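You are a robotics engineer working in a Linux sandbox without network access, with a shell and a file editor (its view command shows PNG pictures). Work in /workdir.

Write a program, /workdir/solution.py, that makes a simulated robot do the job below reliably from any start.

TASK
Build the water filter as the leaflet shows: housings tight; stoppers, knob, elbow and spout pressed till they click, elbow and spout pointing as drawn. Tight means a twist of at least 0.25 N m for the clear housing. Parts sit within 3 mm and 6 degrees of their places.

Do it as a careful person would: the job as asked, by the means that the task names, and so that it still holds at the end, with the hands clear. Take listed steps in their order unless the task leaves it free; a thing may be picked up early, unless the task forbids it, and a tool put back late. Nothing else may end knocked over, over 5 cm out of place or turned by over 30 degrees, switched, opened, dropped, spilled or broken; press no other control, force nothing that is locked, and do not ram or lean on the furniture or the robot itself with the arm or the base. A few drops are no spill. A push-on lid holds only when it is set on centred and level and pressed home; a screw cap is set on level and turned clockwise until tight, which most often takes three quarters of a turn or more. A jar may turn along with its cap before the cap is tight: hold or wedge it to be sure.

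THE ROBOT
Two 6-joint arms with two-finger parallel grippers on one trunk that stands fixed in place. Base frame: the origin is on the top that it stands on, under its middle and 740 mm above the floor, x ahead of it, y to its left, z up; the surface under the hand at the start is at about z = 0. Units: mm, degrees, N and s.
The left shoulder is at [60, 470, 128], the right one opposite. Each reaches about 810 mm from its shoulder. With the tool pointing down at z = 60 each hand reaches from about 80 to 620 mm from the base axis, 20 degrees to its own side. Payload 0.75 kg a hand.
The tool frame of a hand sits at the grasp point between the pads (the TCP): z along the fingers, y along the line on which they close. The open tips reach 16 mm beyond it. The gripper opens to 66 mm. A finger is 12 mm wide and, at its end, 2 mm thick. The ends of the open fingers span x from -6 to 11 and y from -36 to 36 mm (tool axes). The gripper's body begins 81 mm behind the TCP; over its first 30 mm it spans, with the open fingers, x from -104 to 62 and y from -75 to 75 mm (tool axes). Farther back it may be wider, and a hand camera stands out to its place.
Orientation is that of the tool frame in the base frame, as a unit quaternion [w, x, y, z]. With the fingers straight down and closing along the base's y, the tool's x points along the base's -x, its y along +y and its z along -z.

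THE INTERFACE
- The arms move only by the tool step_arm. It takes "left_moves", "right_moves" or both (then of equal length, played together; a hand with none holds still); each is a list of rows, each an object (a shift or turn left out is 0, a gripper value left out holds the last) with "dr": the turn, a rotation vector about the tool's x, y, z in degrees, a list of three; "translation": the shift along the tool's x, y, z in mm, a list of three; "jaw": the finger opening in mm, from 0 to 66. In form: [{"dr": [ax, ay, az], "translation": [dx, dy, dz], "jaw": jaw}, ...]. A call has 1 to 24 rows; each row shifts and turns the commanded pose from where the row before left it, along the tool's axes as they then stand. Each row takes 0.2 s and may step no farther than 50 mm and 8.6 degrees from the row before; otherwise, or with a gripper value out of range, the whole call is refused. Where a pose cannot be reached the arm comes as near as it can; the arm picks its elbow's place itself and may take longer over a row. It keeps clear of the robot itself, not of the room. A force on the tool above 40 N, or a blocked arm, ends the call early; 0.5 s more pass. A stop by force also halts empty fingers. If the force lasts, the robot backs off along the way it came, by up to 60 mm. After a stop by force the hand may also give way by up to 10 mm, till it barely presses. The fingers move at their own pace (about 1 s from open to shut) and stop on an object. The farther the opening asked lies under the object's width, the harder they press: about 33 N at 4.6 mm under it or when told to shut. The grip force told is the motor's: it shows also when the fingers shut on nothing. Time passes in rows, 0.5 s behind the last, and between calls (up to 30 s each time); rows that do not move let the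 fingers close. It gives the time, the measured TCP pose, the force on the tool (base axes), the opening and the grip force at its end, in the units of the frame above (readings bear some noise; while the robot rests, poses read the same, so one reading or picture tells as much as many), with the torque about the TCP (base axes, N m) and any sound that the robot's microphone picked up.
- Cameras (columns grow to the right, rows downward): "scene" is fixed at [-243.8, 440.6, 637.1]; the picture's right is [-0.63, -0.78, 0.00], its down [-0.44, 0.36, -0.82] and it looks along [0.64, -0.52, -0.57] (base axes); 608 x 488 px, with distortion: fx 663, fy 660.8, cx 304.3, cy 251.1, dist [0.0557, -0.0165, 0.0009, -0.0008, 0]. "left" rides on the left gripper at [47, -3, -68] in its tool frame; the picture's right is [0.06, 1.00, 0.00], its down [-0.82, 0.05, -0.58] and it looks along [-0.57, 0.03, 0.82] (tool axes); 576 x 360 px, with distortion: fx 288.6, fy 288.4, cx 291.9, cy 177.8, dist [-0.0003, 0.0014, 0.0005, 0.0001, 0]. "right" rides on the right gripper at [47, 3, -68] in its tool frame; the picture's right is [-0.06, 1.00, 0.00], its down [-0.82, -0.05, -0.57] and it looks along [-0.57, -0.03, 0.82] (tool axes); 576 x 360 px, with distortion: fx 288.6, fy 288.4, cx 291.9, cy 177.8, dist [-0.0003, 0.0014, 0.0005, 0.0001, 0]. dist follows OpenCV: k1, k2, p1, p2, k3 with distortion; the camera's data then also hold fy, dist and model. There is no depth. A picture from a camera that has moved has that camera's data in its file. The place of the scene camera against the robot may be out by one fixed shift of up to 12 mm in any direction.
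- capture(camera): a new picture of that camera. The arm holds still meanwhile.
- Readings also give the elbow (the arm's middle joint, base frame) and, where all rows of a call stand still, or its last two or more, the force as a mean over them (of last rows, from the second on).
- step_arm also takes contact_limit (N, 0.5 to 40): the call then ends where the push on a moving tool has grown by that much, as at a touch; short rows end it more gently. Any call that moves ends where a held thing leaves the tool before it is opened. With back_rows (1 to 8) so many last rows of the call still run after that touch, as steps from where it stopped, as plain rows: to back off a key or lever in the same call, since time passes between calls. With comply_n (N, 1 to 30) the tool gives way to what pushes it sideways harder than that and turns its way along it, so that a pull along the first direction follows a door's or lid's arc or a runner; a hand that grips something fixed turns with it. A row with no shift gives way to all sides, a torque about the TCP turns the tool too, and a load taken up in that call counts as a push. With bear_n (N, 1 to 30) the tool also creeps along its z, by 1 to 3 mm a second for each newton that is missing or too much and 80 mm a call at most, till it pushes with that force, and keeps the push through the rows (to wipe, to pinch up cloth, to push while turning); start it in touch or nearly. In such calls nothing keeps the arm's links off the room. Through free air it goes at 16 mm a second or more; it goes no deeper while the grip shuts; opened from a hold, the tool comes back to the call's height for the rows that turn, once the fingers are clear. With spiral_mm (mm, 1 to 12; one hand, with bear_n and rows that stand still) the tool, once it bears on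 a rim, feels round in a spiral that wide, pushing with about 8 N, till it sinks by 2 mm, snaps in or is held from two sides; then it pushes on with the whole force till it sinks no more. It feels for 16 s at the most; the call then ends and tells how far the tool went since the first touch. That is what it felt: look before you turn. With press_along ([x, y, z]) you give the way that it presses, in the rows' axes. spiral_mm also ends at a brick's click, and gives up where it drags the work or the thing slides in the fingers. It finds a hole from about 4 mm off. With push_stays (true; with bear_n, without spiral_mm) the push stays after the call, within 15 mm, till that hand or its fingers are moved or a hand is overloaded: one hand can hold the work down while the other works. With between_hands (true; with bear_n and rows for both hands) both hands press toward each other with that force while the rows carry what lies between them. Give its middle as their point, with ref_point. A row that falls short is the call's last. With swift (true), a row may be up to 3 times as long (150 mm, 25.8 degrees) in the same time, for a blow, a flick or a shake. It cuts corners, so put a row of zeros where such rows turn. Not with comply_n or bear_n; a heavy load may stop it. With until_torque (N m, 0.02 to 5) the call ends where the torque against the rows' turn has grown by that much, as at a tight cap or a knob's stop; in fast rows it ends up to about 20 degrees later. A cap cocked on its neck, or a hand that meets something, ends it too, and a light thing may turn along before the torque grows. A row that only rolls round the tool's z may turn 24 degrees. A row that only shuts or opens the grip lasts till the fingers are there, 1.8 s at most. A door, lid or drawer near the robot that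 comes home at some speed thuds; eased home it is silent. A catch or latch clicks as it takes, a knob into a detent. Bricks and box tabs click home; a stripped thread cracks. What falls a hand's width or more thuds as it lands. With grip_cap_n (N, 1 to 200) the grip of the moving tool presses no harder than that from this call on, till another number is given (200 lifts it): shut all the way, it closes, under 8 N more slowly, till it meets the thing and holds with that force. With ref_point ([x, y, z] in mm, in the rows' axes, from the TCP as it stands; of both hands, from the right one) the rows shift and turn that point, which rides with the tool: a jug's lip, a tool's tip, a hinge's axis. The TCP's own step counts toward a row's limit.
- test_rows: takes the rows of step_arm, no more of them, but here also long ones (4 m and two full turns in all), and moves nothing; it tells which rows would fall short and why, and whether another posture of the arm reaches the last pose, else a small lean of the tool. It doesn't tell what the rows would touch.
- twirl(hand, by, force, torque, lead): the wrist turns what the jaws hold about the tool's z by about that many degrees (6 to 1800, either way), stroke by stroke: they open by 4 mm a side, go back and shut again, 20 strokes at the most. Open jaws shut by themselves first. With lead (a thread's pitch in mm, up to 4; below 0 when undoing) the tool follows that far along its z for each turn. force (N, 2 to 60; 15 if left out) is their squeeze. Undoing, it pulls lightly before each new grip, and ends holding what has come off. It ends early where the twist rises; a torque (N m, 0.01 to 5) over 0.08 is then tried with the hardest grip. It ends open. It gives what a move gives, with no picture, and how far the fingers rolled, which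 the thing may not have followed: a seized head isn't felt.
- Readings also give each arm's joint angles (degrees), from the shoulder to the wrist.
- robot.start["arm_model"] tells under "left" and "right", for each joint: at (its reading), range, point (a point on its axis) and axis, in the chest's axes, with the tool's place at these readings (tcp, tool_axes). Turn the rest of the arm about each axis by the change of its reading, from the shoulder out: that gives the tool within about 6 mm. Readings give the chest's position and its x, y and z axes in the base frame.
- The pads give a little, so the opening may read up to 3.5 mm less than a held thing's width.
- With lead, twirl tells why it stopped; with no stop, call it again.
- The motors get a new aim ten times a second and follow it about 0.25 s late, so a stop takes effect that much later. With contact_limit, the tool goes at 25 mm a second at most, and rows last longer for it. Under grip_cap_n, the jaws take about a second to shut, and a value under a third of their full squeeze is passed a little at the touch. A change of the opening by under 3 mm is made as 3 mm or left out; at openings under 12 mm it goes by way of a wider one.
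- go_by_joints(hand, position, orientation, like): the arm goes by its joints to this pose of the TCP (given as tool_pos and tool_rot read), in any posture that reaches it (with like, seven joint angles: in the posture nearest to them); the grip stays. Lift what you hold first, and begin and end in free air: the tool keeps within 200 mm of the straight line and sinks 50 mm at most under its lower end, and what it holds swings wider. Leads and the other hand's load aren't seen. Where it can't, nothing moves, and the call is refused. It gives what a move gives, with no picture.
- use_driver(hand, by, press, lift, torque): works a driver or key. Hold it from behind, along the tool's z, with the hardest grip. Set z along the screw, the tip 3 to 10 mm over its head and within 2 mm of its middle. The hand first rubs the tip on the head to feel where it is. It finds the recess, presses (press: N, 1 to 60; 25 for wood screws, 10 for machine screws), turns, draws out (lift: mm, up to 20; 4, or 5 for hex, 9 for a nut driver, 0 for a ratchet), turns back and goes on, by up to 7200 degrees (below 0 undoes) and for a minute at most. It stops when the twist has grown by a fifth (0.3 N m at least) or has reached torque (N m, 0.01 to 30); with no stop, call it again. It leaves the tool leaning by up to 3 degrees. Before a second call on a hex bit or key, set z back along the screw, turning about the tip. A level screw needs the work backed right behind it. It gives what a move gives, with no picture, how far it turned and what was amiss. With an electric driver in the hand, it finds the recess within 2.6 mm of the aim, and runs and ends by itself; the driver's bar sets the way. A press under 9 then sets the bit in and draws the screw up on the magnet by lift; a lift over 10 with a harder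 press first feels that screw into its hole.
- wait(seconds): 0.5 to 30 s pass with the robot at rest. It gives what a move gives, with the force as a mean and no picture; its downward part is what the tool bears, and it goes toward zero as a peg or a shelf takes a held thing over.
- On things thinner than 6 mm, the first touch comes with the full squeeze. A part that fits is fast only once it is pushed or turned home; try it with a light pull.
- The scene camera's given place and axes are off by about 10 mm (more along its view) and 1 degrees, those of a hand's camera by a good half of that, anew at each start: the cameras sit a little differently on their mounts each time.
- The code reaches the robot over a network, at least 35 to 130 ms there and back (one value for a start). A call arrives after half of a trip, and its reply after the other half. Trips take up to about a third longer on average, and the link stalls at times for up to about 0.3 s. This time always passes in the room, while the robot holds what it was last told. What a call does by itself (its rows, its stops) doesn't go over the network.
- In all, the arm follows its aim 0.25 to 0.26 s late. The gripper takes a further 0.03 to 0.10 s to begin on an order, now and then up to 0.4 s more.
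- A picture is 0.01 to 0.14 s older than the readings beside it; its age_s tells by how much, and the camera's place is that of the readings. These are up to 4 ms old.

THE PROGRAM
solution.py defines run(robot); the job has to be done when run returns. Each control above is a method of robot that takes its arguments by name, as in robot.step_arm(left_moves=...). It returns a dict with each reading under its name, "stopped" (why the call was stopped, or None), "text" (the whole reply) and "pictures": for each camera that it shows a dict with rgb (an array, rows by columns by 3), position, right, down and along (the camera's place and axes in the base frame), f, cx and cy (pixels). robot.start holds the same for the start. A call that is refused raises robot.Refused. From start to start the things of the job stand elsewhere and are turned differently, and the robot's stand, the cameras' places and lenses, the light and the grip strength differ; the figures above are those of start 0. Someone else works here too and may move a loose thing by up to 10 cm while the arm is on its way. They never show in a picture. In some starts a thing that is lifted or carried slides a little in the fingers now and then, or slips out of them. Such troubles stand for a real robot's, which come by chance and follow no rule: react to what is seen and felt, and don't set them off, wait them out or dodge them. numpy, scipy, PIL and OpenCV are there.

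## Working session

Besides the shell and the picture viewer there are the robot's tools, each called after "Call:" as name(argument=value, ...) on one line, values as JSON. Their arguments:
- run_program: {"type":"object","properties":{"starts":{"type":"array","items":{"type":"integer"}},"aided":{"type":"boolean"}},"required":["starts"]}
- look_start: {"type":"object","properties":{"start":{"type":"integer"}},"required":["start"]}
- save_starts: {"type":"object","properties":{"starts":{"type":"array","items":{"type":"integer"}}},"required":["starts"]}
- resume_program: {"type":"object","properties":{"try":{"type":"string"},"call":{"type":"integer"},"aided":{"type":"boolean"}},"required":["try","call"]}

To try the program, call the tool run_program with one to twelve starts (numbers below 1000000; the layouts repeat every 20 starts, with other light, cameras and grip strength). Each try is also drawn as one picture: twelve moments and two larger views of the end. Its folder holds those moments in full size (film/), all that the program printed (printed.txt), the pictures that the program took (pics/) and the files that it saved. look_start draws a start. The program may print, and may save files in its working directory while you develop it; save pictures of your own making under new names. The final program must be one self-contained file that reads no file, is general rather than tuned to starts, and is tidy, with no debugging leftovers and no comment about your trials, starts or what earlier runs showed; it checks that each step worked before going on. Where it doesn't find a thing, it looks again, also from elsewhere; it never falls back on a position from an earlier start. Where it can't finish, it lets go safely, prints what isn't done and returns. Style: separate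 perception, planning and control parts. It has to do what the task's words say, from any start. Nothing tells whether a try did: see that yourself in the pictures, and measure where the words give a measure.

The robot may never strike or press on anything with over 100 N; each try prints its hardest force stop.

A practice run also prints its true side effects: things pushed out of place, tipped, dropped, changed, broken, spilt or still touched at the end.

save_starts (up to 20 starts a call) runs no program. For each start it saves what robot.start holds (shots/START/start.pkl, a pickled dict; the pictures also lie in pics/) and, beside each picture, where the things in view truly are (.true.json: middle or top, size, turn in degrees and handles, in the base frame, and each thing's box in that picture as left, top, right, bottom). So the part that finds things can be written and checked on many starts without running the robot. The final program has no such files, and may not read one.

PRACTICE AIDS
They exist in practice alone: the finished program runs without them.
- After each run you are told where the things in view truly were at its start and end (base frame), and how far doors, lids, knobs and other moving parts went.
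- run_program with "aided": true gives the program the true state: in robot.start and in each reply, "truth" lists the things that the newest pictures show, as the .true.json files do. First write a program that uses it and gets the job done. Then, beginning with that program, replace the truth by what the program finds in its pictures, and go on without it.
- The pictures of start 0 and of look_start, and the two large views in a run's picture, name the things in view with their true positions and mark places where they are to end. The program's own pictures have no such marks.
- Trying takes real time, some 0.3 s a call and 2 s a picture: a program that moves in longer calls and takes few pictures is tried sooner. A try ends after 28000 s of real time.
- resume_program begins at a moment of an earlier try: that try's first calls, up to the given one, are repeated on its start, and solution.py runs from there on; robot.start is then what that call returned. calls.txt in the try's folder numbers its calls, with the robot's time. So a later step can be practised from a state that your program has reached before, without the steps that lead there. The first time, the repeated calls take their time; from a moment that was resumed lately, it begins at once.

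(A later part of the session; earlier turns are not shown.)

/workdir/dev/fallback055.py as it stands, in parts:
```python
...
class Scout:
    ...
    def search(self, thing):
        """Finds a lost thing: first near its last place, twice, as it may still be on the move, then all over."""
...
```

View /workdir/view/a.jpg

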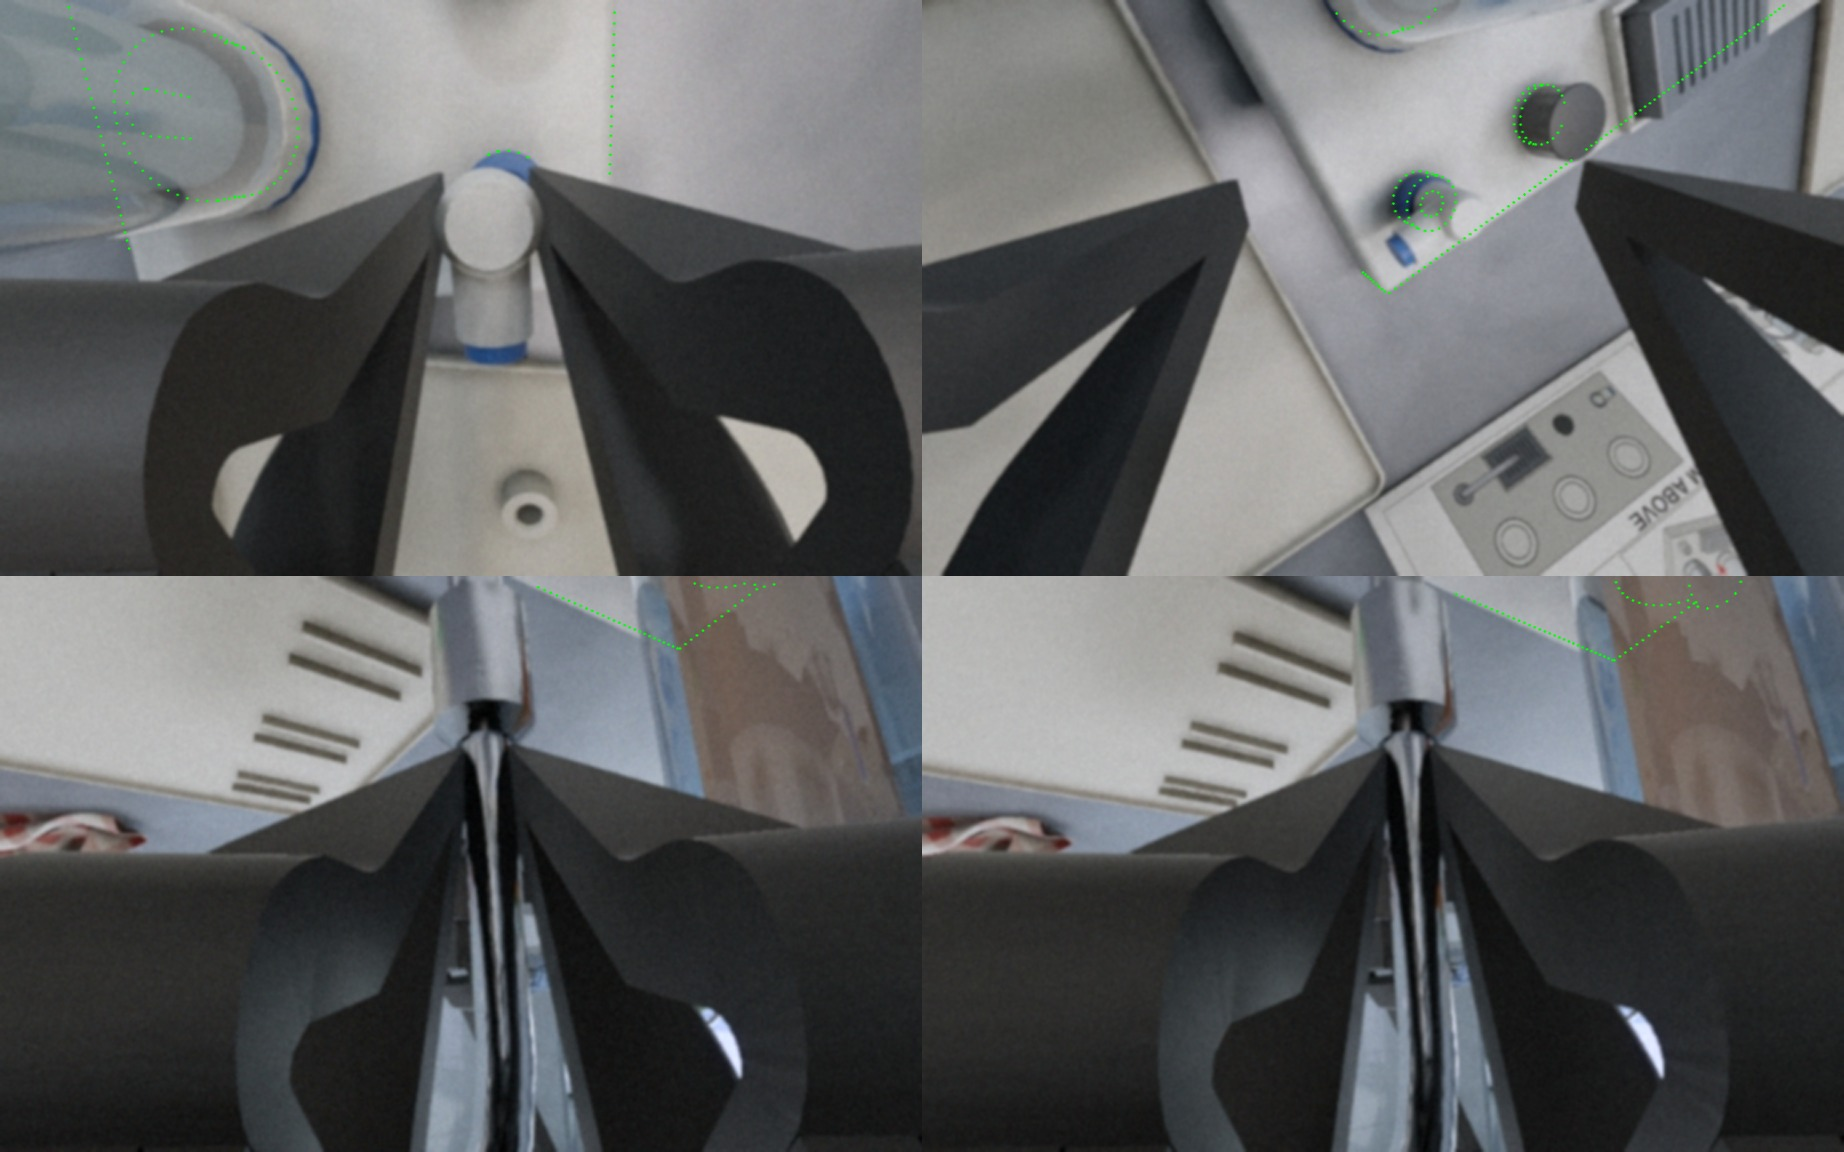

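```bash
cd /workdir && ls runs/*/log.txt | wc -l; python3 - <<'EOF'
import glob,re
rows=[]
for f in sorted(glob.glob('runs/0[45]*/log.txt')):
    last=''
    for l in open(f):
        if 'MOVE' in l: last=l.split()[2]
        m=re.search(r'\[(\d+)\]\s+socket ([\d.]+) n(\d+) \[([^\]]*)\] \[([^\]]*)\]',l)
        if m:
            t=[float(x) for x in m[4].split()]; r=[float(x) for x in m[5].split()]
            rows.append((f.split('/')[1],int(m[1]),last,float(m[2]),int(m[3]),t,r[2]))
print(len(rows))
for r in rows:
    if abs(r[6])>0.9 or (r[5][0]**2+r[5][1]**2)**.5>4: print(*r)
import numpy as np
for k in set(r[2] for r in rows):
    a=np.array([(r[3],r[4]) for r in rows if r[2]==k]); q=a[:,0]*a[:,1]/(a[:,1]+12)/0.8
    print(k,len(a),np.percentile(a[:,0],[5,25,50]),np.percentile(a[:,1],[5,25,50,90]),'below FOUND',(q<0.66).mean().round(2),'below LIKELY',(q<0.5).mean().round(2))
EOF
```

```text
146
1695
041_start80 770 elbow 0.74 51 [-0.8, -0.1, -0.6] 1.0
042_start122 702 elbow 0.46 145 [4.4, -2.9, 0.9] 0.1
042_start129 706 elbow 0.58 101 [-5.1, 2.9, 0.3] -0.0
042_start129 716 elbow 0.61 110 [-4.4, 2.4, 0.8] -0.0
042_start129 726 elbow 0.61 110 [-4.3, 2.2, 0.8] 0.0
043_start88 474 spout 0.44 108 [-19.7, 13.2, 0.4] 6.0
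043_start88 495 spout 0.8 79 [3.0, 3.6, 0.4] -0.9
043_start88 805 spout 0.76 100 [-1.0, -4.0, 0.3] 0.1
043_start88 835 spout 0.78 111 [-0.9, -4.2, 0.3] 0.1
044_start154 674 elbow 0.88 54 [0.0, -0.3, -0.5] 1.0
052_start241 417 housing 0.91 81 [-0.6, -0.0, -0.2] -1.4
052_start241 447 housing 0.86 132 [0.5, -0.6, 0.1] 1.1
052_start241 599 drip 0.74 940 [3.3, 3.1, 0.5] -1.3
052_start253 236 black 0.77 73 [4.9, 0.8, 0.2] 0.5
057_start262 632 drip 0.62 297 [-4.5, -6.2, 0.0] -1.7
057_start268 689 elbow 0.75 57 [0.2, -0.1, -0.1] 2.3
057_start268 716 elbow 0.51 464 [0.0, 0.5, 0.2] -2.5
057_start268 745 spout 0.74 67 [0.0, -0.5, -0.0] -1.6
stopper 356 [0.     0.7175 0.78  ] [  0.  33. 214. 339.] below FOUND 0.17 below LIKELY 0.13
white 60 [0.     0.6975 0.775 ] [  0.   16.  122.  340.2] below FOUND 0.25 below LIKELY 0.18
elbow 177 [0.43 0.64 0.74] [ 51.  103.  162.  583.6] below FOUND 0.19 below LIKELY 0.05
ring 179 [0.64 0.72 0.77] [267.2 399.  474.  642.4] below FOUND 0.0 below LIKELY 0.0
spout 340 [0.   0.65 0.72] [  0.   97.5 343.  582.2] below FOUND 0.14 below LIKELY 0.11
housing 340 [0.66 0.76 0.82] [ 18.95  72.75 121.5  251.  ] below FOUND 0.06 below LIKELY 0.04
knob 56 [0.6575 0.71   0.735 ] [ 83.   183.75 217.   266.  ] below FOUND 0.0 below LIKELY 0.0
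orange 60 [0.64  0.73  0.795] [ 71.7  107.75 167.   322.7 ] below FOUND 0.03 below LIKELY 0.03
black 61 [0.   0.76 0.83] [  0. 124. 224. 444.] below FOUND 0.07 below LIKELY 0.07
drip 66 [0.535 0.6   0.64 ] [193.5 207.  220.  259.5] below FOUND 0.11 below LIKELY 0.0
```

```bash
cd /workdir && grep -H "find.* base \|EXAMINE.* base" runs/0[3-5]*/log.txt | cut -c1-200 | tail -70; awk -F'[][]' '$2>=899' runs/057_start268/log.txt | cut -c1-190 | grep -v "bear\|socket" | head -70
```

```text
runs/044_start148/log.txt:[28]   find v10 r220 base ['0.97  [305.4 -76.1  36.5] y-83 t5']
runs/044_start150/log.txt:[3]   find v0 r220 base ['1.11  [349.3 -59.8  41.6] y-31 t2']
runs/044_start150/log.txt:[27]   find v10 r220 base ['0.99  [350.7 -46.5  31.8] y-30 t2']
runs/044_start154/log.txt:[3]   find v0 r220 base ['1.02  [ 341.  -207.3   36.4] y-91 t1']
runs/044_start154/log.txt:[29]   find v10 r220 base ['1.01  [ 338.7 -202.7   32.8] y-88 t3']
runs/047_start171/log.txt:[3]   find v0 r220 base ['1.03  [323.9 -13.1  42.1] y-154 t5']
runs/047_start171/log.txt:[27]   find v10 r220 base ['1.02  [275.4   9.   35.3] y-154 t4']
runs/047_start172/log.txt:[3]   find v0 r220 base ['1.13  [285.6 -67.7  40.4] y-7 t4']
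runs/047_start172/log.txt:[27]   find v10 r220 base ['1.00  [291.8 -38.1  34.7] y-10 t1']
runs/047_start177/log.txt:[3]   find v0 r220 base ['1.02  [259.6 -23.   32.3] y178 t1']
runs/047_start177/log.txt:[28]   find v10 r220 base ['1.09  [274.1 -10.8  29.8] y179 t1']
runs/047_start178/log.txt:[3]   find v0 r220 base ['1.10  [ 361.7 -128.2   24.1] y102 t1']
runs/047_start178/log.txt:[28]   find v10 r220 base ['1.08  [ 373.8 -153.7   31.2] y104 t3']
runs/047_start179/log.txt:[3]   find v0 r220 base ['1.11  [282.7 -87.2  29.8] y14 t2']
runs/047_start179/log.txt:[27]   find v10 r220 base ['1.04  [304.1 -99.8  28.9] y17 t5']
runs/047_start180/log.txt:[3]   find v0 r220 base ['1.09  [ 353.5 -135.8   29.4] y-71 t2']
runs/047_start180/log.txt:[28]   find v10 r220 base ['0.98  [ 342.  -112.1   34.7] y-70 t6']
runs/047_start186/log.txt:[3]   find v0 r220 base ['1.00  [260.7 -32.4  31.4] y-177 t2']
runs/047_start186/log.txt:[27]   find v10 r220 base ['1.02  [298.5 -17.2  36.1] y-179 t3']
runs/047_start189/log.txt:[3]   find v0 r220 base ['1.08  [ 316.9 -173.3   36.5] y23 t2']
runs/047_start189/log.txt:[29]   find v10 r220 base ['1.07  [ 332.7 -174.    32.8] y24 t2']
runs/050_start199/log.txt:[3]   find v0 r220 base ['1.15  [281.4 -87.8  29.2] y14 t2']
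runs/050_start199/log.txt:[28]   find v10 r220 base ['1.01  [304.  -99.4  28.4] y17 t4']
runs/050_start213/log.txt:[3]   find v0 r220 base ['1.04  [ 370.  -137.6   32.9] y-4 t0']
runs/050_start213/log.txt:[29]   find v10 r220 base ['1.00  [ 348.1 -153.6   30.9] y-5 t3']
runs/050_start215/log.txt:[3]   find v0 r220 base ['1.12  [293.1 -80.7  32.3] y7 t1']
runs/050_start215/log.txt:[27]   find v10 r220 base ['1.05  [290.4 -79.8  31.9] y5 t1']
runs/050_start222/log.txt:[3]   find v0 r220 base ['1.04  [ 370.  -102.    28.1] y-178 t2']
runs/050_start222/log.txt:[27]   find v10 r220 base ['1.12  [ 388.8 -124.3   32.1] y179 t2']
runs/050_start225/log.txt:[3]   find v0 r220 base ['1.06  [303.3 -72.9  34.7] y-175 t1']
runs/050_start225/log.txt:[28]   find v10 r220 base ['1.10  [308.7 -75.1  31.7] y-171 t1']
runs/050_start229/log.txt:[3]   find v0 r220 base ['1.04  [ 317.4 -171.3   35.1] y23 t2']
runs/050_start229/log.txt:[28]   find v10 r220 base ['1.03  [ 333.5 -175.3   32.8] y24 t3']
runs/050_start238/log.txt:[3]   find v0 r220 base ['1.06  [ 364.7 -128.2   23.5] y102 t1']
runs/050_start238/log.txt:[28]   find v10 r220 base ['1.07  [ 372.9 -153.6   31.2] y104 t3']
runs/050_start239/log.txt:[3]   find v0 r220 base ['1.11  [282.3 -87.7  30.1] y14 t2']
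runs/050_start239/log.txt:[27]   find v10 r220 base ['1.01  [ 303.5 -100.    28.7] y17 t5']
runs/052_start241/log.txt:[3]   find v0 r220 base ['1.01  [ 253.1 -113.    30.8] y-26 t2']
runs/052_start241/log.txt:[28]   find v10 r220 base ['1.01  [ 259.1 -126.7   29.5] y-31 t4']
runs/052_start243/log.txt:[3]   find v0 r220 base ['1.11  [370.1   5.1  39.1] y-6 t1']
runs/052_start243/log.txt:[27]   find v10 r220 base ['0.97  [333.7   1.8  30.9] y-8 t4']
runs/052_start244/log.txt:[3]   find v0 r220 base ['1.06  [ 279.7 -130.1   30.1] y65 t1']
runs/052_start244/log.txt:[27]   find v10 r220 base ['1.03  [ 281.7 -114.9   33.2] y66 t2']
runs/052_start246/log.txt:[3]   find v0 r220 base ['1.01  [260.4 -31.4  32.5] y-177 t3']
runs/052_start246/log.txt:[27]   find v10 r220 base ['1.05  [298.6 -15.9  36.6] y-179 t3']
runs/052_start247/log.txt:[3]   find v0 r220 base ['1.14  [ 280.6 -109.1   39. ] y32 t2']
runs/052_start247/log.txt:[27]   find v10 r220 base ['1.06  [296.  -87.2  32.7] y36 t4']
runs/052_start251/log.txt:[3]   find v0 r220 base ['1.03  [324.6 -10.8  41.2] y-154 t5']
runs/052_start251/log.txt:[27]   find v10 r220 base ['1.04  [273.2   7.4  34.7] y-154 t5']
runs/052_start253/log.txt:[3]   find v0 r220 base ['1.08  [ 371.7 -139.8   37.5] y-4 t1']
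runs/052_start253/log.txt:[28]   find v10 r220 base ['1.03  [ 346.8 -153.1   29.9] y-5 t3']
runs/052_start257/log.txt:[3]   find v0 r220 base ['1.04  [259.4 -22.1  32.2] y178 t1']
runs/052_start257/log.txt:[28]   find v10 r220 base ['1.09  [273.8 -11.   29.6] y179 t1']
runs/057_start140/log.txt:[3]   find v0 r220 base ['1.08  [ 356.  -134.4   28.9] y-71 t2']
runs/057_start140/log.txt:[28]   find v10 r220 base ['0.93  [ 342.6 -112.    33.7] y-70 t6']
runs/057_start148/log.txt:[3]   find v0 r220 base ['1.06  [347.7 -78.4  32.7] y-82 t2']
runs/057_start148/log.txt:[28]   find v10 r220 base ['0.97  [305.  -76.7  37.5] y-83 t4']
runs/057_start154/log.txt:[3]   find v0 r220 base ['1.02  [ 341.  -207.3   36.4] y-91 t1']
runs/057_start154/log.txt:[29]   find v10 r220 base ['1.00  [ 339.1 -203.2   32.8] y-88 t3']
runs/057_start260/log.txt:[3]   find v0 r220 base ['1.10  [ 354.4 -134.6   29. ] y-71 t2']
runs/057_start260/log.txt:[28]   find v10 r220 base ['0.96  [ 343.  -111.8   36.5] y-70 t6']
runs/057_start262/log.txt:[3]   find v0 r220 base ['1.08  [ 368.  -104.7   28.4] y-178 t2']
runs/057_start262/log.txt:[27]   find v10 r220 base ['1.13  [ 391.  -123.7   33. ] y179 t2']
runs/057_start268/log.txt:[3]   find v0 r220 base ['1.08  [346.3 -78.4  31.6] y-82 t2']
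runs/057_start268/log.txt:[28]   find v10 r220 base ['0.97  [304.7 -75.7  38.5] y-83 t5']
runs/057_start268/log.txt:[907]   find v110 r110 base ['0.83  [321.4 -94.4  33.5] y-85 t0']
runs/057_start270/log.txt:[3]   find v0 r220 base ['1.12  [347.3 -60.2  41.1] y-31 t2']
runs/057_start270/log.txt:[27]   find v10 r220 base ['0.98  [349.6 -45.   32.4] y-31 t2']
runs/057_start274/log.txt:[3]   find v0 r220 base ['0.99  [ 342.1 -207.7   35.9] y-90 t1']
runs/057_start274/log.txt:[29]   find v10 r220 base ['0.91  [ 337.8 -205.7   32.2] y-88 t3']
[899]   find v107 r30 spout []
[899] EXAMINE False spout [387.2  35.4 127.6] y-166 t0 
[899] FAILURE Lost('the spout is not where it was') []
[899] SEARCH spout [387.2  35.4 127.6] y-166 t0 
[907]   find v110 r110 base ['0.83  [321.4 -94.4  33.5] y-85 t0']
[907]   find v110 r200.0 spout ['1.03  [355.1  76.2  11.1] y127 t84', '0.98  [253.5 -40.8 109.5] y-85 t5']
[915]   find v113 r30 spout ['1.02  [355.3  76.6  11.3] y127 t83']
[915] EXAMINE True spout [355.3  76.6  11.3] y127 t83 TRUE [353.  80.  11.] y128.0 t84
[923]   find v116 r30 right tray ['1.00  [ 396.4 -404.9    4.6] y179 t1']
[923] EXAMINE True right tray [ 396.4 -404.9    6.5] y179 t0 
[923] MOVE spout [355.3  76.6  11.3] y127 t83 left w9 lean40 cost18.3 -> [355.4  26.9  38. ] d0.0,16.0 1392s
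[927]   track v117 q1.22 n335 [-0.7  0.3 -0.6] [-0.1 -0.2  0.2]
[934]   grip jaw 8.3 33.2 off [ 0.8  0.  -0.2] 
[939]   inhand v118 q1.15 n270 [-1.2  1.2 -1.8] [0.7 1.3 0.4]
[951]   inhand v119 q1.10 n246 [-8.5 -0.2 -0.6] [2.2 9.2 1.4]
[951]   lower BLOCKED [-13.9  -2.9  16.6] f [ 0.7 -6.1 16.3]
[953]   inhand v120 q0.81 n267 [ 6.6 -6.1 -4.7] [-5.3 -5.8 -0.2]
[967]   inhand v121 q0.70 n275 [0.8 1.4 0.7] [ 0.5 -0.6 -0. ]
[967]   lower ok [-0.6  1.6  1.3] f [0.  0.8 6.7]
[971]   track v122 q0.13 n337 [-0.   0.9 -0. ] [0.1 0.  0.7]
[971]   put spout [313.4  30.2 112. ] y-5 t0 UNSURE 
[980]   find v125 r30 spout []
[980] EXAMINE False spout [313.4  30.2 112. ] y-5 t0 
[980] FAILURE Lost('the spout is not where it was') []
[980] SEARCH spout [313.4  30.2 112. ] y-5 t0 
[987]   find v128 r200.0 spout ['1.19  [383.4  46.4  19.3] y-76 t68', '0.98  [247.2  11.1 128.7] y-85 t3']
[994]   find v131 r30 spout ['1.20  [383.9  47.   18.3] y-78 t69']
[994] EXAMINE True spout [383.9  47.   18.3] y-78 t69 
[1001]   find v134 r30 right tray ['0.96  [ 397.3 -404.5    6.8] y180 t0']
[1001] EXAMINE True right tray [ 397.3 -404.5    6.5] y180 t0 
[1001] MOVE spout [383.9  47.   18.3] y-78 t69 left w9 lean70 cost20.6 -> [355.3  26.4  38. ] d0.0,16.0 1543s
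[1005]   track v135 q1.10 n255 [-0.5  0.7  0.4] [-0.1 -0.3  0.3]
[1011]   grip jaw 8.3 32.9 off [-0.5 -0.6  0.5] 
[1015]   inhand v136 q1.09 n307 [-0.8 -0.4 -1.5] [-0.7  0.5 -1.3]
[1028]   inhand v137 q1.08 n306 [ 0.  -1.1 -0.1] [-0.8 -0.1 -2.2]
[1028]   lower ok [-0.6  1.9 -1.5] f [ 0.1 -1.5  8.7]
[1032]   track v138 q0.97 n273 [-2.1 -4.3 -1.9] [-2.1 -1.9 -2.2]
[1032]   put spout [314.   30.2 111.8] y-5 t0 UNSURE 
[1042]   find v141 r30 spout ['1.21  [309.6  32.1 106. ] y-4 t4']
[1042] EXAMINE True spout [309.6  32.1 106. ] y-4 t4 
[1042] MOVE spout [309.6  32.1 106. ] y-4 t4 left w9 lean20 cost10.9 -> [355.9  26.6  34.3] d16.0,16.0 1616s
[1047]   track v142 q1.25 n351 [-0.4  3.4 -0. ] [-0.5  0.1  2.9]
[1056]   grip jaw 8.3 32.8 off [-4.3 -1.  -7.4] 
[1061]   inhand v143 q1.24 n366 [ 0.4 -2.   1. ] [-1.3 -1.1 -0.3]
[1075]   lower ok [0.  1.3 1.9] f [ 2.3 -2.6  9.8]
[1085]   rollfit v146 q0.87 n592 [-0.7 -0.3 -1.1] [ 0.2  0.1 -2.2]
[1085]   ROLL -2.11 TRUE [354. -11. 112.] y94.0 t0 TRUE [319. -91.  33.] y96.0 t0
[1096]   rollfit v149 q0.98 n629 [-0.5 -0.1 -0.9] [-0.4 -0.8  1.2]
[1096]   ROLL 1.33 TRUE [356. -11. 111.] y96.0 t0 TRUE [319. -91.  33.] y96.0 t0
[1103]   inhand v150 q1.14 n319 [ 0.2 -0.9  0.7] [1.4 0.7 1.3]
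[1103] ANEW [ 1.7 -0.  -1.2  0.4 -1.9  1.3] 8.3
[1114]   rollfit v153 q0.96 n688 [-2.3  1.1 -1.4] [ 1.4  1.  -3. ]
[1114]   ROLL -1.5  TRUE [319. -91.  33.] y96.0 t0
[1126]   rollfit v156 q0.97 n669 [-1.7  1.6 -1.1] [ 2.   1.2 -1.2]
[1126]   ROLL -1.1  TRUE [319. -91.  33.] y96.0 t0
[1127] << heard: snap
[1131]   track v157 q1.19 n434 [ 1.1 -1.2 -0. ] [-0.3 -0.1 -1. ]
[1131]   put spout [358.  -14.6 108.2] y94 t0 sure 
[1138]   find v160 r30 spout ['1.12  [357.5 -14.4 106.9] y94 t1']
[1138] EXAMINE True spout [357.9 -14.2 106.9] y94 t1 
[1139] END 1779s cpu 292s views 161
```

```bash
cd /workdir && grep -H "find.* r30 base \|find.* r110 base \|find.* r200.0 base " runs/*/log.txt | cut -c1-160; cat src/i_planner.py
```

```text
runs/029_start0/log.txt:[713]   find v164 r110 base []
runs/031_start13/log.txt:[453]   find v56 r110 base []
runs/031_start13/log.txt:[483]   find v64 r200.0 base ['0.76  [ 294.8 -141.6   33.6] y-19 t0']
runs/031_start13/log.txt:[491]   find v67 r30 base ['1.01  [ 294.7 -141.8   33.4] y-19 t0']
runs/031_start17/log.txt:[425]   find v56 r110 base []
runs/031_start17/log.txt:[455]   find v64 r200.0 base ['0.76  [213.9 -23.5  33.5] y-170 t0']
runs/031_start17/log.txt:[461]   find v67 r30 base ['0.90  [214.4 -23.1  33.5] y-170 t0']
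runs/031_start18/log.txt:[669]   find v89 r110 base []
runs/031_start18/log.txt:[698]   find v96 r110 base ['0.68  [ 344.6 -165.3   33.6] y-176 t0']
runs/031_start2/log.txt:[457]   find v64 r110 base []
runs/031_start2/log.txt:[491]   find v72 r200.0 base ['0.85  [291.8 -14.3  33.5] y-21 t0']
runs/031_start2/log.txt:[499]   find v75 r30 base ['0.93  [291.5 -14.9  33.5] y-21 t0']
runs/031_start5/log.txt:[519]   find v101 r110 base ['0.85  [308.3 -64.8  30.1] y-175 t1']
runs/031_start9/log.txt:[647]   find v68 r110 base []
runs/032_start30/log.txt:[1174]   find v152 r200.0 base ['0.97  [342.2 -46.4  33.6] y-29 t0']
runs/032_start30/log.txt:[1181]   find v155 r30 base ['0.97  [342.  -46.3  33.5] y-29 t0']
runs/032_start30/log.txt:[1216]   find v162 r200.0 base ['1.00  [342.3 -46.3  33.6] y-29 t0']
runs/032_start30/log.txt:[1223]   find v165 r30 base ['0.98  [341.9 -46.8  33.6] y-29 t0']
runs/032_start30/log.txt:[1255]   find v172 r200.0 base ['0.99  [342.3 -46.3  33.6] y-29 t0']
runs/032_start30/log.txt:[1262]   find v175 r30 base ['0.97  [342.  -46.8  33.6] y-29 t0']
runs/032_start30/log.txt:[1296]   find v182 r200.0 base ['0.99  [342.1 -46.5  33.5] y-29 t0']
runs/032_start30/log.txt:[1303]   find v185 r30 base ['0.99  [341.8 -46.6  33.6] y-29 t0']
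runs/032_start30/log.txt:[1339]   find v192 r200.0 base ['0.99  [342.  -46.5  33.6] y-29 t0']
runs/032_start30/log.txt:[1346]   find v195 r30 base ['0.96  [342.  -46.8  33.6] y-29 t0']
runs/032_start30/log.txt:[1382]   find v202 r200.0 base ['0.97  [341.9 -46.2  33.6] y-29 t0']
runs/032_start30/log.txt:[1389]   find v205 r30 base ['0.99  [342.2 -46.5  33.5] y-29 t0']
runs/032_start30/log.txt:[1564]   find v218 r30 base ['0.90  [342.2 -47.8  33.5] y-29 t0']
runs/032_start30/log.txt:[1607]   find v225 r30 base ['0.90  [341.6 -48.9  33.5] y-28 t0']
runs/032_start30/log.txt:[1652]   find v232 r30 base ['0.91  [341.6 -48.7  33.5] y-29 t0']
runs/032_start30/log.txt:[1693]   find v239 r30 base ['0.89  [341.2 -48.4  33.5] y-29 t0']
runs/032_start30/log.txt:[1736]   find v246 r30 base ['0.89  [341.5 -48.4  33.5] y-28 t0']
runs/032_start30/log.txt:[1777]   find v253 r30 base ['0.89  [341.5 -48.5  33.5] y-28 t0']
runs/032_start30/log.txt:[1818]   find v260 r30 base ['0.90  [341.3 -48.1  33.5] y-29 t0']
runs/032_start30/log.txt:[1859]   find v267 r30 base ['0.90  [341.2 -48.4  33.5] y-29 t0']
runs/032_start30/log.txt:[1912]   find v274 r30 base ['0.90  [341.2 -48.1  33.4] y-29 t0']
runs/032_start30/log.txt:[1955]   find v281 r30 base ['0.88  [341.1 -48.5  33.5] y-28 t0']
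runs/032_start30/log.txt:[1997]   find v288 r30 base ['0.89  [341.3 -48.1  33.5] y-29 t0']
runs/032_start30/log.txt:[2039]   find v295 r30 base ['0.91  [341.1 -47.9  33.4] y-29 t0']
runs/032_start30/log.txt:[2167]   find v306 r30 base ['0.89  [341.  -48.4  33.5] y-29 t0']
runs/032_start30/log.txt:[2213]   find v313 r30 base ['0.88  [340.8 -48.9  33.5] y-29 t0']
runs/032_start30/log.txt:[2256]   find v320 r30 base ['0.87  [340.9 -48.6  33.5] y-29 t0']
runs/032_start30/log.txt:[2298]   find v327 r30 base ['0.90  [340.6 -48.8  33.5] y-29 t0']
runs/032_start30/log.txt:[2343]   find v334 r30 base ['0.91  [340.9 -48.8  33.5] y-29 t0']
runs/032_start30/log.txt:[2392]   find v341 r30 base ['0.91  [340.6 -49.2  33.5] y-29 t0']
runs/032_start30/log.txt:[2433]   find v348 r30 base ['0.85  [340.6 -49.   33.4] y-29 t0']
runs/032_start30/log.txt:[2474]   find v355 r30 base ['0.85  [340.1 -49.1  33.4] y-29 t0']
runs/032_start30/log.txt:[2519]   find v362 r30 base ['0.89  [340.7 -49.1  33.5] y-29 t0']
runs/032_start30/log.txt:[2560]   find v369 r30 base ['0.90  [340.4 -49.4  33.5] y-28 t0']
runs/032_start30/log.txt:[2603]   find v376 r30 base ['0.88  [340.7 -49.1  33.5] y-29 t0']
runs/032_start30/log.txt:[2643]   find v383 r30 base ['0.88  [340.1 -49.5  33.5] y-28 t0']
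runs/032_start30/log.txt:[2685]   find v390 r30 base ['0.88  [340.2 -49.4  33.4] y-28 t0']
runs/032_start30/log.txt:[2725]   find v397 r30 base ['0.85  [340.  -48.9  33.5] y-28 t0']
runs/032_start30/log.txt:[2767]   find v404 r30 base ['0.87  [340.1 -49.1  33.5] y-28 t0']
runs/033_start39/log.txt:[663]   find v179 r110 base ['0.87  [299.5 -81.2  29.3] y15 t1']
runs/035_start25/log.txt:[165]   find v35 r30 base ['1.04  [310.1 -69.2  33.5] y-173 t0']
runs/035_start25/log.txt:[209]   find v45 r30 base ['1.03  [309.3 -73.   33.5] y-174 t0']
runs/035_start26/log.txt:[200]   find v41 r30 base ['0.87  [276.5 -27.9  33.5] y-173 t0']
runs/035_start26/log.txt:[242]   find v51 r30 base ['0.94  [274.2 -34.   33.6] y-173 t0']
runs/036_start20/log.txt:[311]   find v77 r30 base ['0.95  [ 364.7 -135.6   33.4] y-70 t0']
runs/036_start21/log.txt:[256]   find v56 r30 base ['0.93  [ 273.  -111.1   33.5] y-26 t0']
runs/036_start23/log.txt:[376]   find v69 r30 base ['0.95  [352.7  -6.5  33.5] y-11 t0']
runs/036_start23/log.txt:[431]   find v81 r30 base ['0.92  [372.4  18.5  33.5] y-24 t0']
runs/036_start23/log.txt:[468]   find v92 r110 base []
runs/036_start23/log.txt:[486]   find v101 r110 base ['0.70  [323.5 117.8  42.7] y133 t4']
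runs/036_start23/log.txt:[505]   find v110 r110 base []
runs/036_start23/log.txt:[525]   find v119 r110 base []
runs/036_start23/log.txt:[548]   find v128 r110 base ['0.94  [356.6 145.1  44. ] y-25 t9']
runs/036_start23/log.txt:[584]   find v139 r110 base ['0.89  [367.7 261.4  52. ] y-54 t3']
runs/036_start23/log.txt:[656]   find v156 r110 base ['0.86  [348.3 378.6  51.9] y-50 t5']
runs/036_start23/log.txt:[690]   find v167 r110 base ['0.82  [329.2 418.5  50.1] y-53 t7']
runs/036_start23/log.txt:[723]   find v178 r110 base ['0.83  [339.7 450.2  52.4] y-38 t8']
runs/036_start23/log.txt:[756]   find v189 r110 base ['0.86  [349.1 452.7  51. ] y-39 t8']
runs/036_start23/log.txt:[789]   find v200 r110 base ['0.80  [360.5 460.9  48.3] y-35 t7']
runs/036_start23/log.txt:[823]   find v211 r110 base ['0.88  [371.1 453.2  48. ] y-25 t9']
runs/036_start23/log.txt:[856]   find v222 r110 base ['0.88  [326.9 476.2  44.7] y4 t9']
runs/036_start23/log.txt:[887]   find v232 r110 base ['0.89  [334.1 482.6  43.7] y2 t8']
runs/036_start28/log.txt:[275]   find v57 r30 base ['0.82  [322.  -94.8  33.5] y-85 t0']
runs/036_start29/log.txt:[273]   find v60 r30 base ['0.94  [ 325.3 -166.6   33.5] y23 t0']
runs/036_start37/log.txt:[301]   find v59 r30 base ['0.94  [268.7 -12.5  33.5] y-179 t0']
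runs/037_start23/log.txt:[314]   find v61 r30 base ['0.91  [353.1  -6.4  33.5] y-11 t0']
runs/037_start25/log.txt:[230]   find v56 r30 base ['1.01  [310.  -68.2  33.5] y-175 t0']
runs/037_start31/log.txt:[281]   find v59 r30 base ['1.00  [289.9   2.8  33.5] y-154 t0']
runs/037_start33/log.txt:[325]   find v66 r30 base ['0.96  [ 360.3 -145.4   33.5] y-7 t0']
runs/038_start71/log.txt:[798]   find v95 r30 base ['0.91  [288.6   0.3  33.5] y-155 t0']
runs/039_start20/log.txt:[312]   find v75 r30 base ['0.89  [ 364.8 -135.8   33.4] y-70 t0']
runs/039_start22/log.txt:[300]   find v66 r30 base ['0.94  [ 380.8 -104.1   33.5] y-177 t0']
runs/039_start28/log.txt:[296]   find v65 r30 base ['0.89  [321.4 -94.6  33.5] y-85 t0']
runs/039_start31/log.txt:[317]   find v69 r30 base ['0.98  [289.4   2.8  33.5] y-154 t0']
runs/039_start34/log.txt:[434]   find v99 r30 base ['0.85  [ 347.8 -196.4   33.6] y-89 t0']
runs/039_start37/log.txt:[309]   find v65 r30 base ['0.95  [269.1 -12.6  33.5] y-179 t0']
runs/039_start39/log.txt:[390]   find v79 r30 base ['0.96  [298.7 -81.4  33.5] y15 t0']
runs/042_start125/log.txt:[756]   find v92 r30 base ['0.86  [309.7 -66.1  33.5] y-175 t0']
runs/043_start121/log.txt:[115]   find v34 r30 base ['0.99  [ 273.4 -111.4   33.5] y-26 t0']
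runs/043_start126/log.txt:[121]   find v34 r30 base ['0.96  [275.9 -26.3  33.4] y-174 t0']
runs/043_start129/log.txt:[104]   find v31 r30 base ['0.93  [ 325.1 -166.3   33.5] y23 t0']
runs/043_start131/log.txt:[131]   find v36 r30 base ['0.95  [290.4   2.5  33.5] y-154 t0']
runs/043_start80/log.txt:[114]   find v33 r30 base ['0.92  [ 364.9 -136.1   33.5] y-71 t0']
runs/043_start88/log.txt:[121]   find v32 r30 base ['0.88  [321.6 -94.7  33.5] y-85 t0']
runs/043_start90/log.txt:[151]   find v41 r30 base ['0.96  [344.  -44.7  33.5] y-30 t0']
runs/043_start94/log.txt:[155]   find v41 r30 base ['0.96  [ 347.9 -196.2   33.5] y-89 t0']
runs/057_start268/log.txt:[907]   find v110 r110 base ['0.83  [321.4 -94.4  33.5] y-85 t0']


# =============================================================================
# Planning, part two: free paths, and how to take a part and where to put it.
# =============================================================================

JOINTS_LOW = np.array([-110.0, -75.0, 21.0, -125.0, 10.0, -171.0])
JOINTS_HIGH = np.array([110.0, 68.0, 165.0, 125.0, 123.5, 171.0])
HAND_DOWN = turn(y=180)
PAD_MIDDLE, PAD_HALF = 2.5, 4.7
SIGHT_ANGLE = 27.0
APPROACH = 30.0
HOVER = 14.0
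PATH_MARGIN = 20.0
MOVE_COST = 6.0
OUT_OF_QUESTION = 1e6


class Failure(Exception):
    """A step did not work; the text says why."""


class NoWay(Failure):
    """The arms cannot get there."""


class Lost(Failure):
    """A thing is not where it was thought to be."""

    def __init__(self, thing):
        super().__init__(f"the {thing.kind.name} is not where it was")
        self.thing = thing


class GiveUp(Exception):
    """The job cannot be finished; the text says why."""


def reachable(joints, slack=0.0):
    """Whether the joints are within their ranges, with wrist and fingers well away from the waist's axis."""
    _, shoulder, elbow, roll, bend, _ = np.radians(np.moveaxis(joints, -1, 0))
    forearm = shoulder + elbow
    wrist_out = 300 * (np.sin(shoulder + 0.2) + np.sin(forearm))
    fingers_out = wrist_out + 200 * (np.sin(forearm) * np.cos(bend) + np.cos(forearm) * np.sin(bend) * np.cos(roll))
    in_range = ((joints > JOINTS_LOW - slack) & (joints < JOINTS_HIGH + slack)).all(-1)
    return in_range & (np.minimum(wrist_out - 90, fingers_out - 120) > -5 * slack)


class Router:
    """Finds a path of straight pieces in joint space that keeps an arm and its load clear."""

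    def __init__(self, world, model, hand, skip=None):
        self.world, self.model, self.hand, self.skip = world, model, hand, skip

    def route(self, start, goal):
        ends = self._gaps(np.array([start, goal]))
        random = np.random.default_rng(0)
        paths = [[start, *first, *second[::-1], goal] for first in self._exits(start) for second in self._exits(goal)]
        paths.sort(key=lambda path: self._lengths(path).sum() + 30 * len(path))
        for path in paths[:200]:
            middle = (path[0] + path[-1]) / 2 + random.normal(size=6) * (10, 10, 15, 15, 15, 30) - (0, 35, 0, 0, 0, 0)
            if reachable(middle):
                paths.append(path[:len(path) // 2] + [middle] + path[len(path) // 2:])
        best, best_ease = None, 0.35
        for path in paths:
            ease = self._ease(path, ends)
            if ease >= 1:
                return path[1:]
            if ease > best_ease + 0.05:
                best, best_ease = path[1:], ease
        if best is None:
            raise NoWay("there is no free path for the arm")
        return best

    def _gaps(self, joints):
        return arm_gaps(self.world, self.model, joints, self.hand, self.skip)

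    def _exits(self, joints):
        """Ways out of a posture: straight up or back along the fingers, then up by the shoulder."""
        tool = self.model.tool(joints)
        poses = [shift(z=rise) @ tool for rise in (30, 70, 130)] + [tool @ shift(z=-70)]
        firsts = [[]] + [[row] for row in self.model.joints_for(np.array(poses))
                         if reachable(row) and np.abs(row - joints).max() < 70]
        exits = list(firsts)
        for first in firsts:
            raised = [(first or [joints])[0] - (0, angle, 0, 0, 0, 0) for angle in (10, 22, 40)]
            exits += [first + [row] for row in raised if reachable(row)]
        return exits

    @staticmethod
    def _lengths(path):
        """Roughly how far the hand's edges travel on each piece."""
        return length(np.diff(path, axis=0) * (9, 7, 6, 3, 4, 1.8))

    def _ease(self, path, ends):
        """The least ratio of free space to wanted space; near its ends a path may be as tight as they are."""
        way = np.r_[0, np.cumsum(self._lengths(path) + 1e-6)]
        stops = np.linspace(0, way[-1], 3 + int(way[-1] / 14))
        joints = np.column_stack([np.interp(stops, way, column) for column in np.transpose(path)])
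        wanted = np.minimum(ends[0] - 1 + 0.08 * stops, ends[1] - 1 + 0.08 * (way[-1] - stops))
        wanted = np.minimum(wanted, PATH_MARGIN)
        return (1 + (self._gaps(joints) - wanted) / np.maximum(wanted, 3.0)).min()


def vantage(world, model, hand, points, wish, skip=None):
    """Joint angles from which the hand's camera has a free sight of some points, as near to a wish as can be.

    The wish is the distance, the lean of the sight line away from the shoulder and sideways, and the spin about it.
    """
    target, spins = points.mean(0), np.arange(-160, 161, 20)
    frame = shift(*target) @ turn(z=heading(target - model.root[:3, 3]))
    places = grid_of(wish[0] * np.array([0.8, 1.0, 1.2, 1.45]), range(-30, 66, 10), range(-40, 41, 10))
    eyes = np.array([frame @ turn(y=-outward) @ turn(x=sideways) @ HAND_DOWN @ shift(z=-distance)
                     for distance, outward, sideways in places])
    hidden = np.array([behind(world.still_arms, eye[:3, 3], points).mean() for eye in eyes])
    misses = np.hypot(length((places - wish[:3]) / (0.2 * wish[0], 10, 10))[:, None], (spins - wish[3]) / 50)
    eyes = (eyes[:, None] @ np.array([turn(z=spin) for spin in spins])).reshape(-1, 4, 4)
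    eyes = eyes[np.argsort(misses + 14 * hidden[:, None], axis=None)]
    joints = model.joints_for(eyes @ turn(y=SIGHT_ANGLE) @ shift(*-model.mount[:3, 3]))
    for eye, row in zip(eyes[reachable(joints, -2.0)], joints[reachable(joints, -2.0)]):
        if (row[1] > -45 and row[2] > 32 and model.links(row)[4][2, 3] < 620
                and not behind(world.all(*CARTRIDGES, HOUSING), eye[:3, 3], target - 45 * eye[None, :3, 2]).any()
                and arm_gaps(world, model, row, hand, skip) > 22):
            return row
    raise NoWay(f"the {model.side} hand's camera cannot get a sight of the place")


class Hold:
    """One grasp: the pose of the tool in the frame of the part, and how far back the hand is free of the part."""

    def __init__(self, kind, pinch, yaw, lean):
        sin, cos = abs(np.sin(np.radians(lean))), np.cos(np.radians(lean))
        self.pinch, self.lean = pinch, lean
        pads = pinch.frame @ shift(z=pinch.tip + (FINGER_TIP - pinch.depth) * cos + PAD_HALF * sin) @ turn(z=yaw)
        lowest_edge = 0.0 if pinch.grips else 0.8 * PAD_HALF * np.sign(lean)
        self.tool = pads @ turn(y=-lean) @ HAND_DOWN @ shift(-PAD_MIDDLE - lowest_edge, 0, -pinch.depth)
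        backs = np.arange(0.0, 130.0, 5.0)
        tools = np.array([self.tool @ shift(z=-back) for back in backs])
        balls = np.array([carried(tools, hand_balls(jaw)) for jaw in (0.0, pinch.opening)])
        shut, opened = (distance_to(kind.solids, balls[..., :3]) - balls[..., 3]).min(-1)
        self.retreat = max(APPROACH, backs[shut < 8].max(initial=0.0) + 5)
        self.is_clear = opened.min() > 2.0


@functools.cache
def holds_of(kind, *pinches):
    """All grasps in which the hand, coming in along its fingers, keeps clear of the part itself."""
    holds = [Hold(kind, pinch, yaw, lean)
             for pinch in pinches or kind.pinches for yaw in pinch.yaws for lean in pinch.leans]
    return [hold for hold in holds if hold.is_clear]


@functools.cache
def pokes_of(kind):
    """The ways to press with the fingertips: shut on a part's top, or astride the spout's tube on its collar."""
    yaws = range(0, kind.symmetry or 1, 20)
    if kind is SPOUT:
        return holds_of(kind, Pinch(14, 46, FINGER_TIP, yaws=yaws, leans=range(-60, 61, 10), play=3.5, grips=False))
    top = kind.skin[:, 2].max()
    return holds_of(kind, Pinch(0, top + 4, FINGER_TIP, yaws=yaws, leans=range(-30, 31, 10), play=0.0, grips=False))


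class Place:
    """A pose for a part. Its sockets are the things that it must fit into there, and how deep is its depth."""

    def __init__(self, pose, sockets=(), cost=0.0, depth=0.0, is_rack=False):
        self.pose, self.sockets, self.cost, self.depth, self.is_rack = pose, sockets, cost, depth, is_rack


class Move:
    """One arm takes a thing with one hold and puts it down: the part's poses at both ends."""

    def __init__(self, thing, side, hold, source, start, place, end, cost):
        self.thing, self.side, self.hold, self.cost = thing, side, hold, cost
        self.source, self.start, self.place, self.end = source, start, place, end


class Planner:
    """Chooses arm and grasp, and puts in stops on the way where one grasp will not do."""

    def __init__(self, world, models):
        self.world, self.models = world, models
        self.shunned = collections.Counter()

    def shun(self, move):
        """Makes the grasp of a move that has failed dearer, so that another one is tried."""
        self.shunned[move.thing, move.side, move.hold] += 3.0

    def stance_costs(self, model, thing, tools, pinch, retreat, depth):
        """The cost of taking or leaving a part at each tool pose, with the ways in and out."""
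        ways = [tools @ shift(z=-back) for back in np.linspace(0, retreat, 4)]
        ways += [shift(z=rise) @ tools for rise in np.linspace(0, depth + HOVER, 3 + int(depth / 30))[1:]]
        joints = model.joints_for(np.stack(ways, 1))
        costs = np.full(len(tools), OUT_OF_QUESTION)
        steady = (np.abs(joints - joints[:, :1]) < 50).all((1, 2))
        usable = np.flatnonzero(reachable(joints).all(1) & steady & (tools[:, 2, 2] < 0.1))
        opened, shut = hand_balls(pinch.opening), hand_balls(pinch.width)
        for hand in (opened, shut):
            if len(usable):
                usable = usable[self.world.gaps(carried(tools[usable], hand), thing).min(1) > 0.0]
        if not len(usable):
            return costs
        joints = joints[usable]
        gaps = np.min([arm_gaps(self.world, model, joints[:, :4], opened, thing, False).min(1),
                       arm_gaps(self.world, model, joints[:, 4:], shut, thing, False).min(1),
                       arm_gaps(self.world, model, joints[:, 0], PALM_BALLS, thing)], axis=0)
        lean = np.degrees(np.arccos(np.clip(-tools[usable, 2, 2], -1, 1)))
        room = np.minimum(joints - JOINTS_LOW, JOINTS_HIGH - joints).min(1)
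        near_limits = np.exp(-room / (4, 4, 9, 4, 4, 4)) @ (1, 0.6, 2, 1, 0.6, 0.6)
        strain = (lean / 45) ** 2 + (joints[:, 0, 3] / 80) ** 2 + near_limits
        costs[usable] = np.where(gaps > 0.0, strain + 8 * np.exp(-gaps / 2) + 0.5 * np.exp(-gaps / 12), OUT_OF_QUESTION)
        return costs

    def _table(self, thing, holds, place, lift):
        """For each arm and hold: the least cost at this place, and the twin pose of the part that has it."""
        place.depth = self.world.depth_of(thing, place.pose)
        poses = shift(z=lift + self.world.sunk(thing.kind, place.pose)) @ place.pose @ thing.kind.twins
        costs = np.empty((len(self.models), len(holds), len(poses)))
        for pinch, retreat in {(hold.pinch, hold.retreat) for hold in holds}:
            rows = [k for k, hold in enumerate(holds) if (hold.pinch, hold.retreat) == (pinch, retreat)]
            tools = np.array([poses @ holds[k].tool for k in rows]).reshape(-1, 4, 4)
            for number, model in enumerate(self.models):
                found = self.stance_costs(model, thing, tools, pinch, retreat, place.depth)
                costs[number, rows] = found.reshape(len(rows), -1) + pinch.cost
        dislikes = [[self.shunned[thing, model.side, hold] for hold in holds] for model in self.models]
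        return (costs.min(2) + dislikes).ravel(), costs.argmin(2).ravel()

    def next_move(self, things, seat):
        """The first move of the cheapest way to bring one of these like things to the seat.

        Those that have fallen on the base go first, as they may lie in the way.
        """
        fallen = [thing for thing in things if self.world.floor(thing.middle) == DECK]
        moves = [self._first_move(thing, seat, []) for thing in fallen or things]
        best = min(moves, key=lambda move: move.cost)
        if best.cost > 2 * MOVE_COST:
            best = self._first_move(best.thing, seat, self._stops(best.thing, seat.pose[:3, 3]))
        return best if best.cost < OUT_OF_QUESTION else self._make_room(best.thing, seat)

    def _make_room(self, thing, seat):
        """A move that takes another part out of the way of this one."""
        def nearness(kind, pose):
            return length(apply(pose, kind.skin) - thing.middle).min()

        others = [other for other in self.world.loose(*PARTS) if other is not thing]
        for other in sorted(others, key=lambda other: nearness(other.kind, other.pose))[:4]:
            pose, other.pose = other.pose, shift(z=2000)
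            helps = self._first_move(thing, seat, self._stops(thing, seat.pose[:3, 3])).cost < OUT_OF_QUESTION
            other.pose = pose
            stops = self._stops(other, other.middle) if helps else []
            for stop in sorted(stops, key=lambda stop: -length(Thing(other.kind, stop.pose).middle - thing.middle)):
                move = self._first_move(other, stop, [])
                if move.cost < OUT_OF_QUESTION and apart(other.kind, stop.pose, pose) > 20:
                    return move
        raise NoWay(f"no grasp brings the {thing.kind.name} to its seat")

    def best_stance(self, thing, holds, places, side=None):
        """The cheapest way for one arm, or either, to have a thing at one of the places with one of the holds."""
        moves = []
        for place in places:
            costs, twins = self._table(thing, holds, place, thing.kind.drop)
            for choice in np.flatnonzero(costs < OUT_OF_QUESTION):
                pose = place.pose @ thing.kind.twins[twins[choice]]
                moves.append(Move(thing, self.models[choice // len(holds)].side, holds[choice % len(holds)],
                                  place, pose, place, pose, costs[choice] + place.cost))
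        moves = [move for move in moves if side in (None, move.side)]
        if not moves:
            raise NoWay(f"the hand has no room at the {thing.kind.name}")
        return min(moves, key=lambda move: move.cost)

    def pressing_stance(self, thing):
        return self.best_stance(thing, pokes_of(thing.kind), [Place(thing.pose)])

    def steering_stance(self, thing):
        """A grasp that sets which way a part points. The spout's round stem would roll, so it is taken by its arch."""
        holds = holds_of(SPOUT, *ARCH_PINCHES) if thing.kind is SPOUT else holds_of(thing.kind)
        return self.best_stance(thing, holds, [Place(thing.pose)])

    def set_aside(self, thing, hold, side):
        """A move that puts down a held thing at a safe place."""
        return self.best_stance(thing, [hold], self._stops(thing, thing.middle), side)

    def _first_move(self, thing, seat, stops):
        kind, holds = thing.kind, holds_of(thing.kind)
        places = [Place(level_twin(kind, thing.pose)), seat] + stops
        takes = [self._table(thing, holds, place, 0.0) for place in places]
        puts = [self._table(thing, holds, place, kind.drop) for place in places] if kind.drop else takes
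        take_costs = np.array([costs for costs, _ in takes])
        put_costs = np.array([MOVE_COST + place.cost + costs * (1.5 if place.sockets else 1)
                              for place, (costs, _) in zip(places, puts)])
        steps = take_costs[:, None] + put_costs
        totals, following = dijkstra(steps.min(2).T, indices=1, return_predecessors=True)
        there = following[0]
        choice = steps[0, there].argmin()
        return Move(thing, self.models[choice // len(holds)].side, holds[choice % len(holds)],
                    places[0], places[0].pose @ kind.twins[takes[0][1][choice]],
                    places[there], places[there].pose @ kind.twins[puts[there][1][choice]], totals[0])

    def _stops(self, thing, toward):
        """Places where the thing can be left in order to take it anew."""
        kind = thing.kind
        stops = self._racks(thing, RACKS, 0.0) + self._racks(thing, SPARE_RACKS, -3.0 if kind is SPOUT else 9.0)
        for rest in kind.rests[:2]:
            upright = rest[2, 2] > 0.99
            if kind is SPOUT or (not upright and not kind.symmetry and thing.pose[2, 2] > 0.9):
                continue
            middle = Thing(kind, rest).middle * (1, 1, 0)
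            size = length((apply(rest, kind.skin) - middle)[:, :2]).max()
            for spot in self._free_spots(thing, toward, size, 8 if upright else 3):
                stops += [Place(shift(*spot) @ turn(z=yaw) @ shift(*-middle) @ rest, cost=0.0 if upright else 1.0)
                          for yaw in range(0, (kind.symmetry or 1) if upright else 360, 30)]
        return stops

    def _racks(self, thing, table, cost):
        """The places on the racks of this table where the thing is clear of the other parts."""
        holder, racks = table.get(thing.kind, (None, []))
        skin, yaws = thing.kind.skin, range(0, thing.kind.symmetry or 1, 20)
        places = [Place(owner.pose @ shift(*rack) @ turn(z=yaw), [owner], cost, is_rack=True)
                  for owner in self.world.all(holder) for rack in racks for yaw in yaws]
        return [place for place in places
                if all(distance_to(other.kind.solids, apply(inverse(other.pose) @ place.pose, skin)).min() > 8
                       for other in self.world.all(*PARTS) if other is not thing)]

    def _free_spots(self, thing, toward, size, count):
        """Spots of bare table or tray, well apart, first those that both arms reach best."""
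        spots = grid_of(np.arange(120, 500, 15), np.arange(-560, 420, 15), [0])
        spots[:, 2] = self.world.floor(spots)
        spots = spots[spots[:, 2] < DECK]
        room = self.world.gaps(as_balls(spots + 6 * UP, size), thing, floor=False)
        reach = np.max([length((spots - model.root[:3, 3])[:, :2]) for model in self.models], axis=0)
        merit = reach + 0.1 * length(spots - toward) - 5 * room
        spots, chosen = spots[room > 10][np.argsort(merit[room > 10])], []
        while len(spots) and len(chosen) < count:
            chosen.append(spots[0])
            spots = spots[length(spots - spots[0]) > 480 / count]
        return chosen

    def screw_stroke(self, thing):
        """The arm, the hold and the tool poses of the longest clockwise stroke on an upright part."""
        pose = shift(*thing.pose[:3, 3])
        turns = np.array([pose @ turn(z=-angle) for angle in range(0, 360, 10)])
        best, best_merit = None, 0.0
        for model in self.models:
            for hold in holds_of(thing.kind):
                costs = self.stance_costs(model, thing, turns @ hold.tool, hold.pinch, hold.retreat, 0.0)
                joints = model.joints_for(turns @ hold.tool)
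                smooth = (costs < 5) & (np.roll(costs, -1) < 5) & (np.abs(np.roll(joints, -1, 0) - joints).max(1) < 30)
                for first in np.flatnonzero(smooth & ~np.roll(smooth, 1)):
                    steps = np.argmin(np.roll(smooth, -first))
                    merit = steps / (1 + abs(hold.lean) / 20) - 0.1 * costs[first]
                    if merit > best_merit:
                        best, best_merit = (model.side, hold, -10.0 * first, 10.0 * steps), merit
        if best is None:
            raise NoWay(f"no hand can turn the {thing.kind.name}")
        return best


def askew(thing, seat):
    """By what angle a part that isn't round points off the way of its seat."""
    return abs(wrap(heading(thing.pose[:3, 0]) - heading(seat[:3, 0]))) if thing.kind.symmetry else 0.0


def level_twin(kind, pose):
    """For a round part, the same pose with its y axis level."""
    if kind.symmetry or abs(pose[2, 2]) > 0.999:
        return pose
    across = unit(np.cross(UP, pose[:3, 2]))
    return from_axes(np.cross(across, pose[:3, 2]), across, pose[:3, 2], pose[:3, 3])
```

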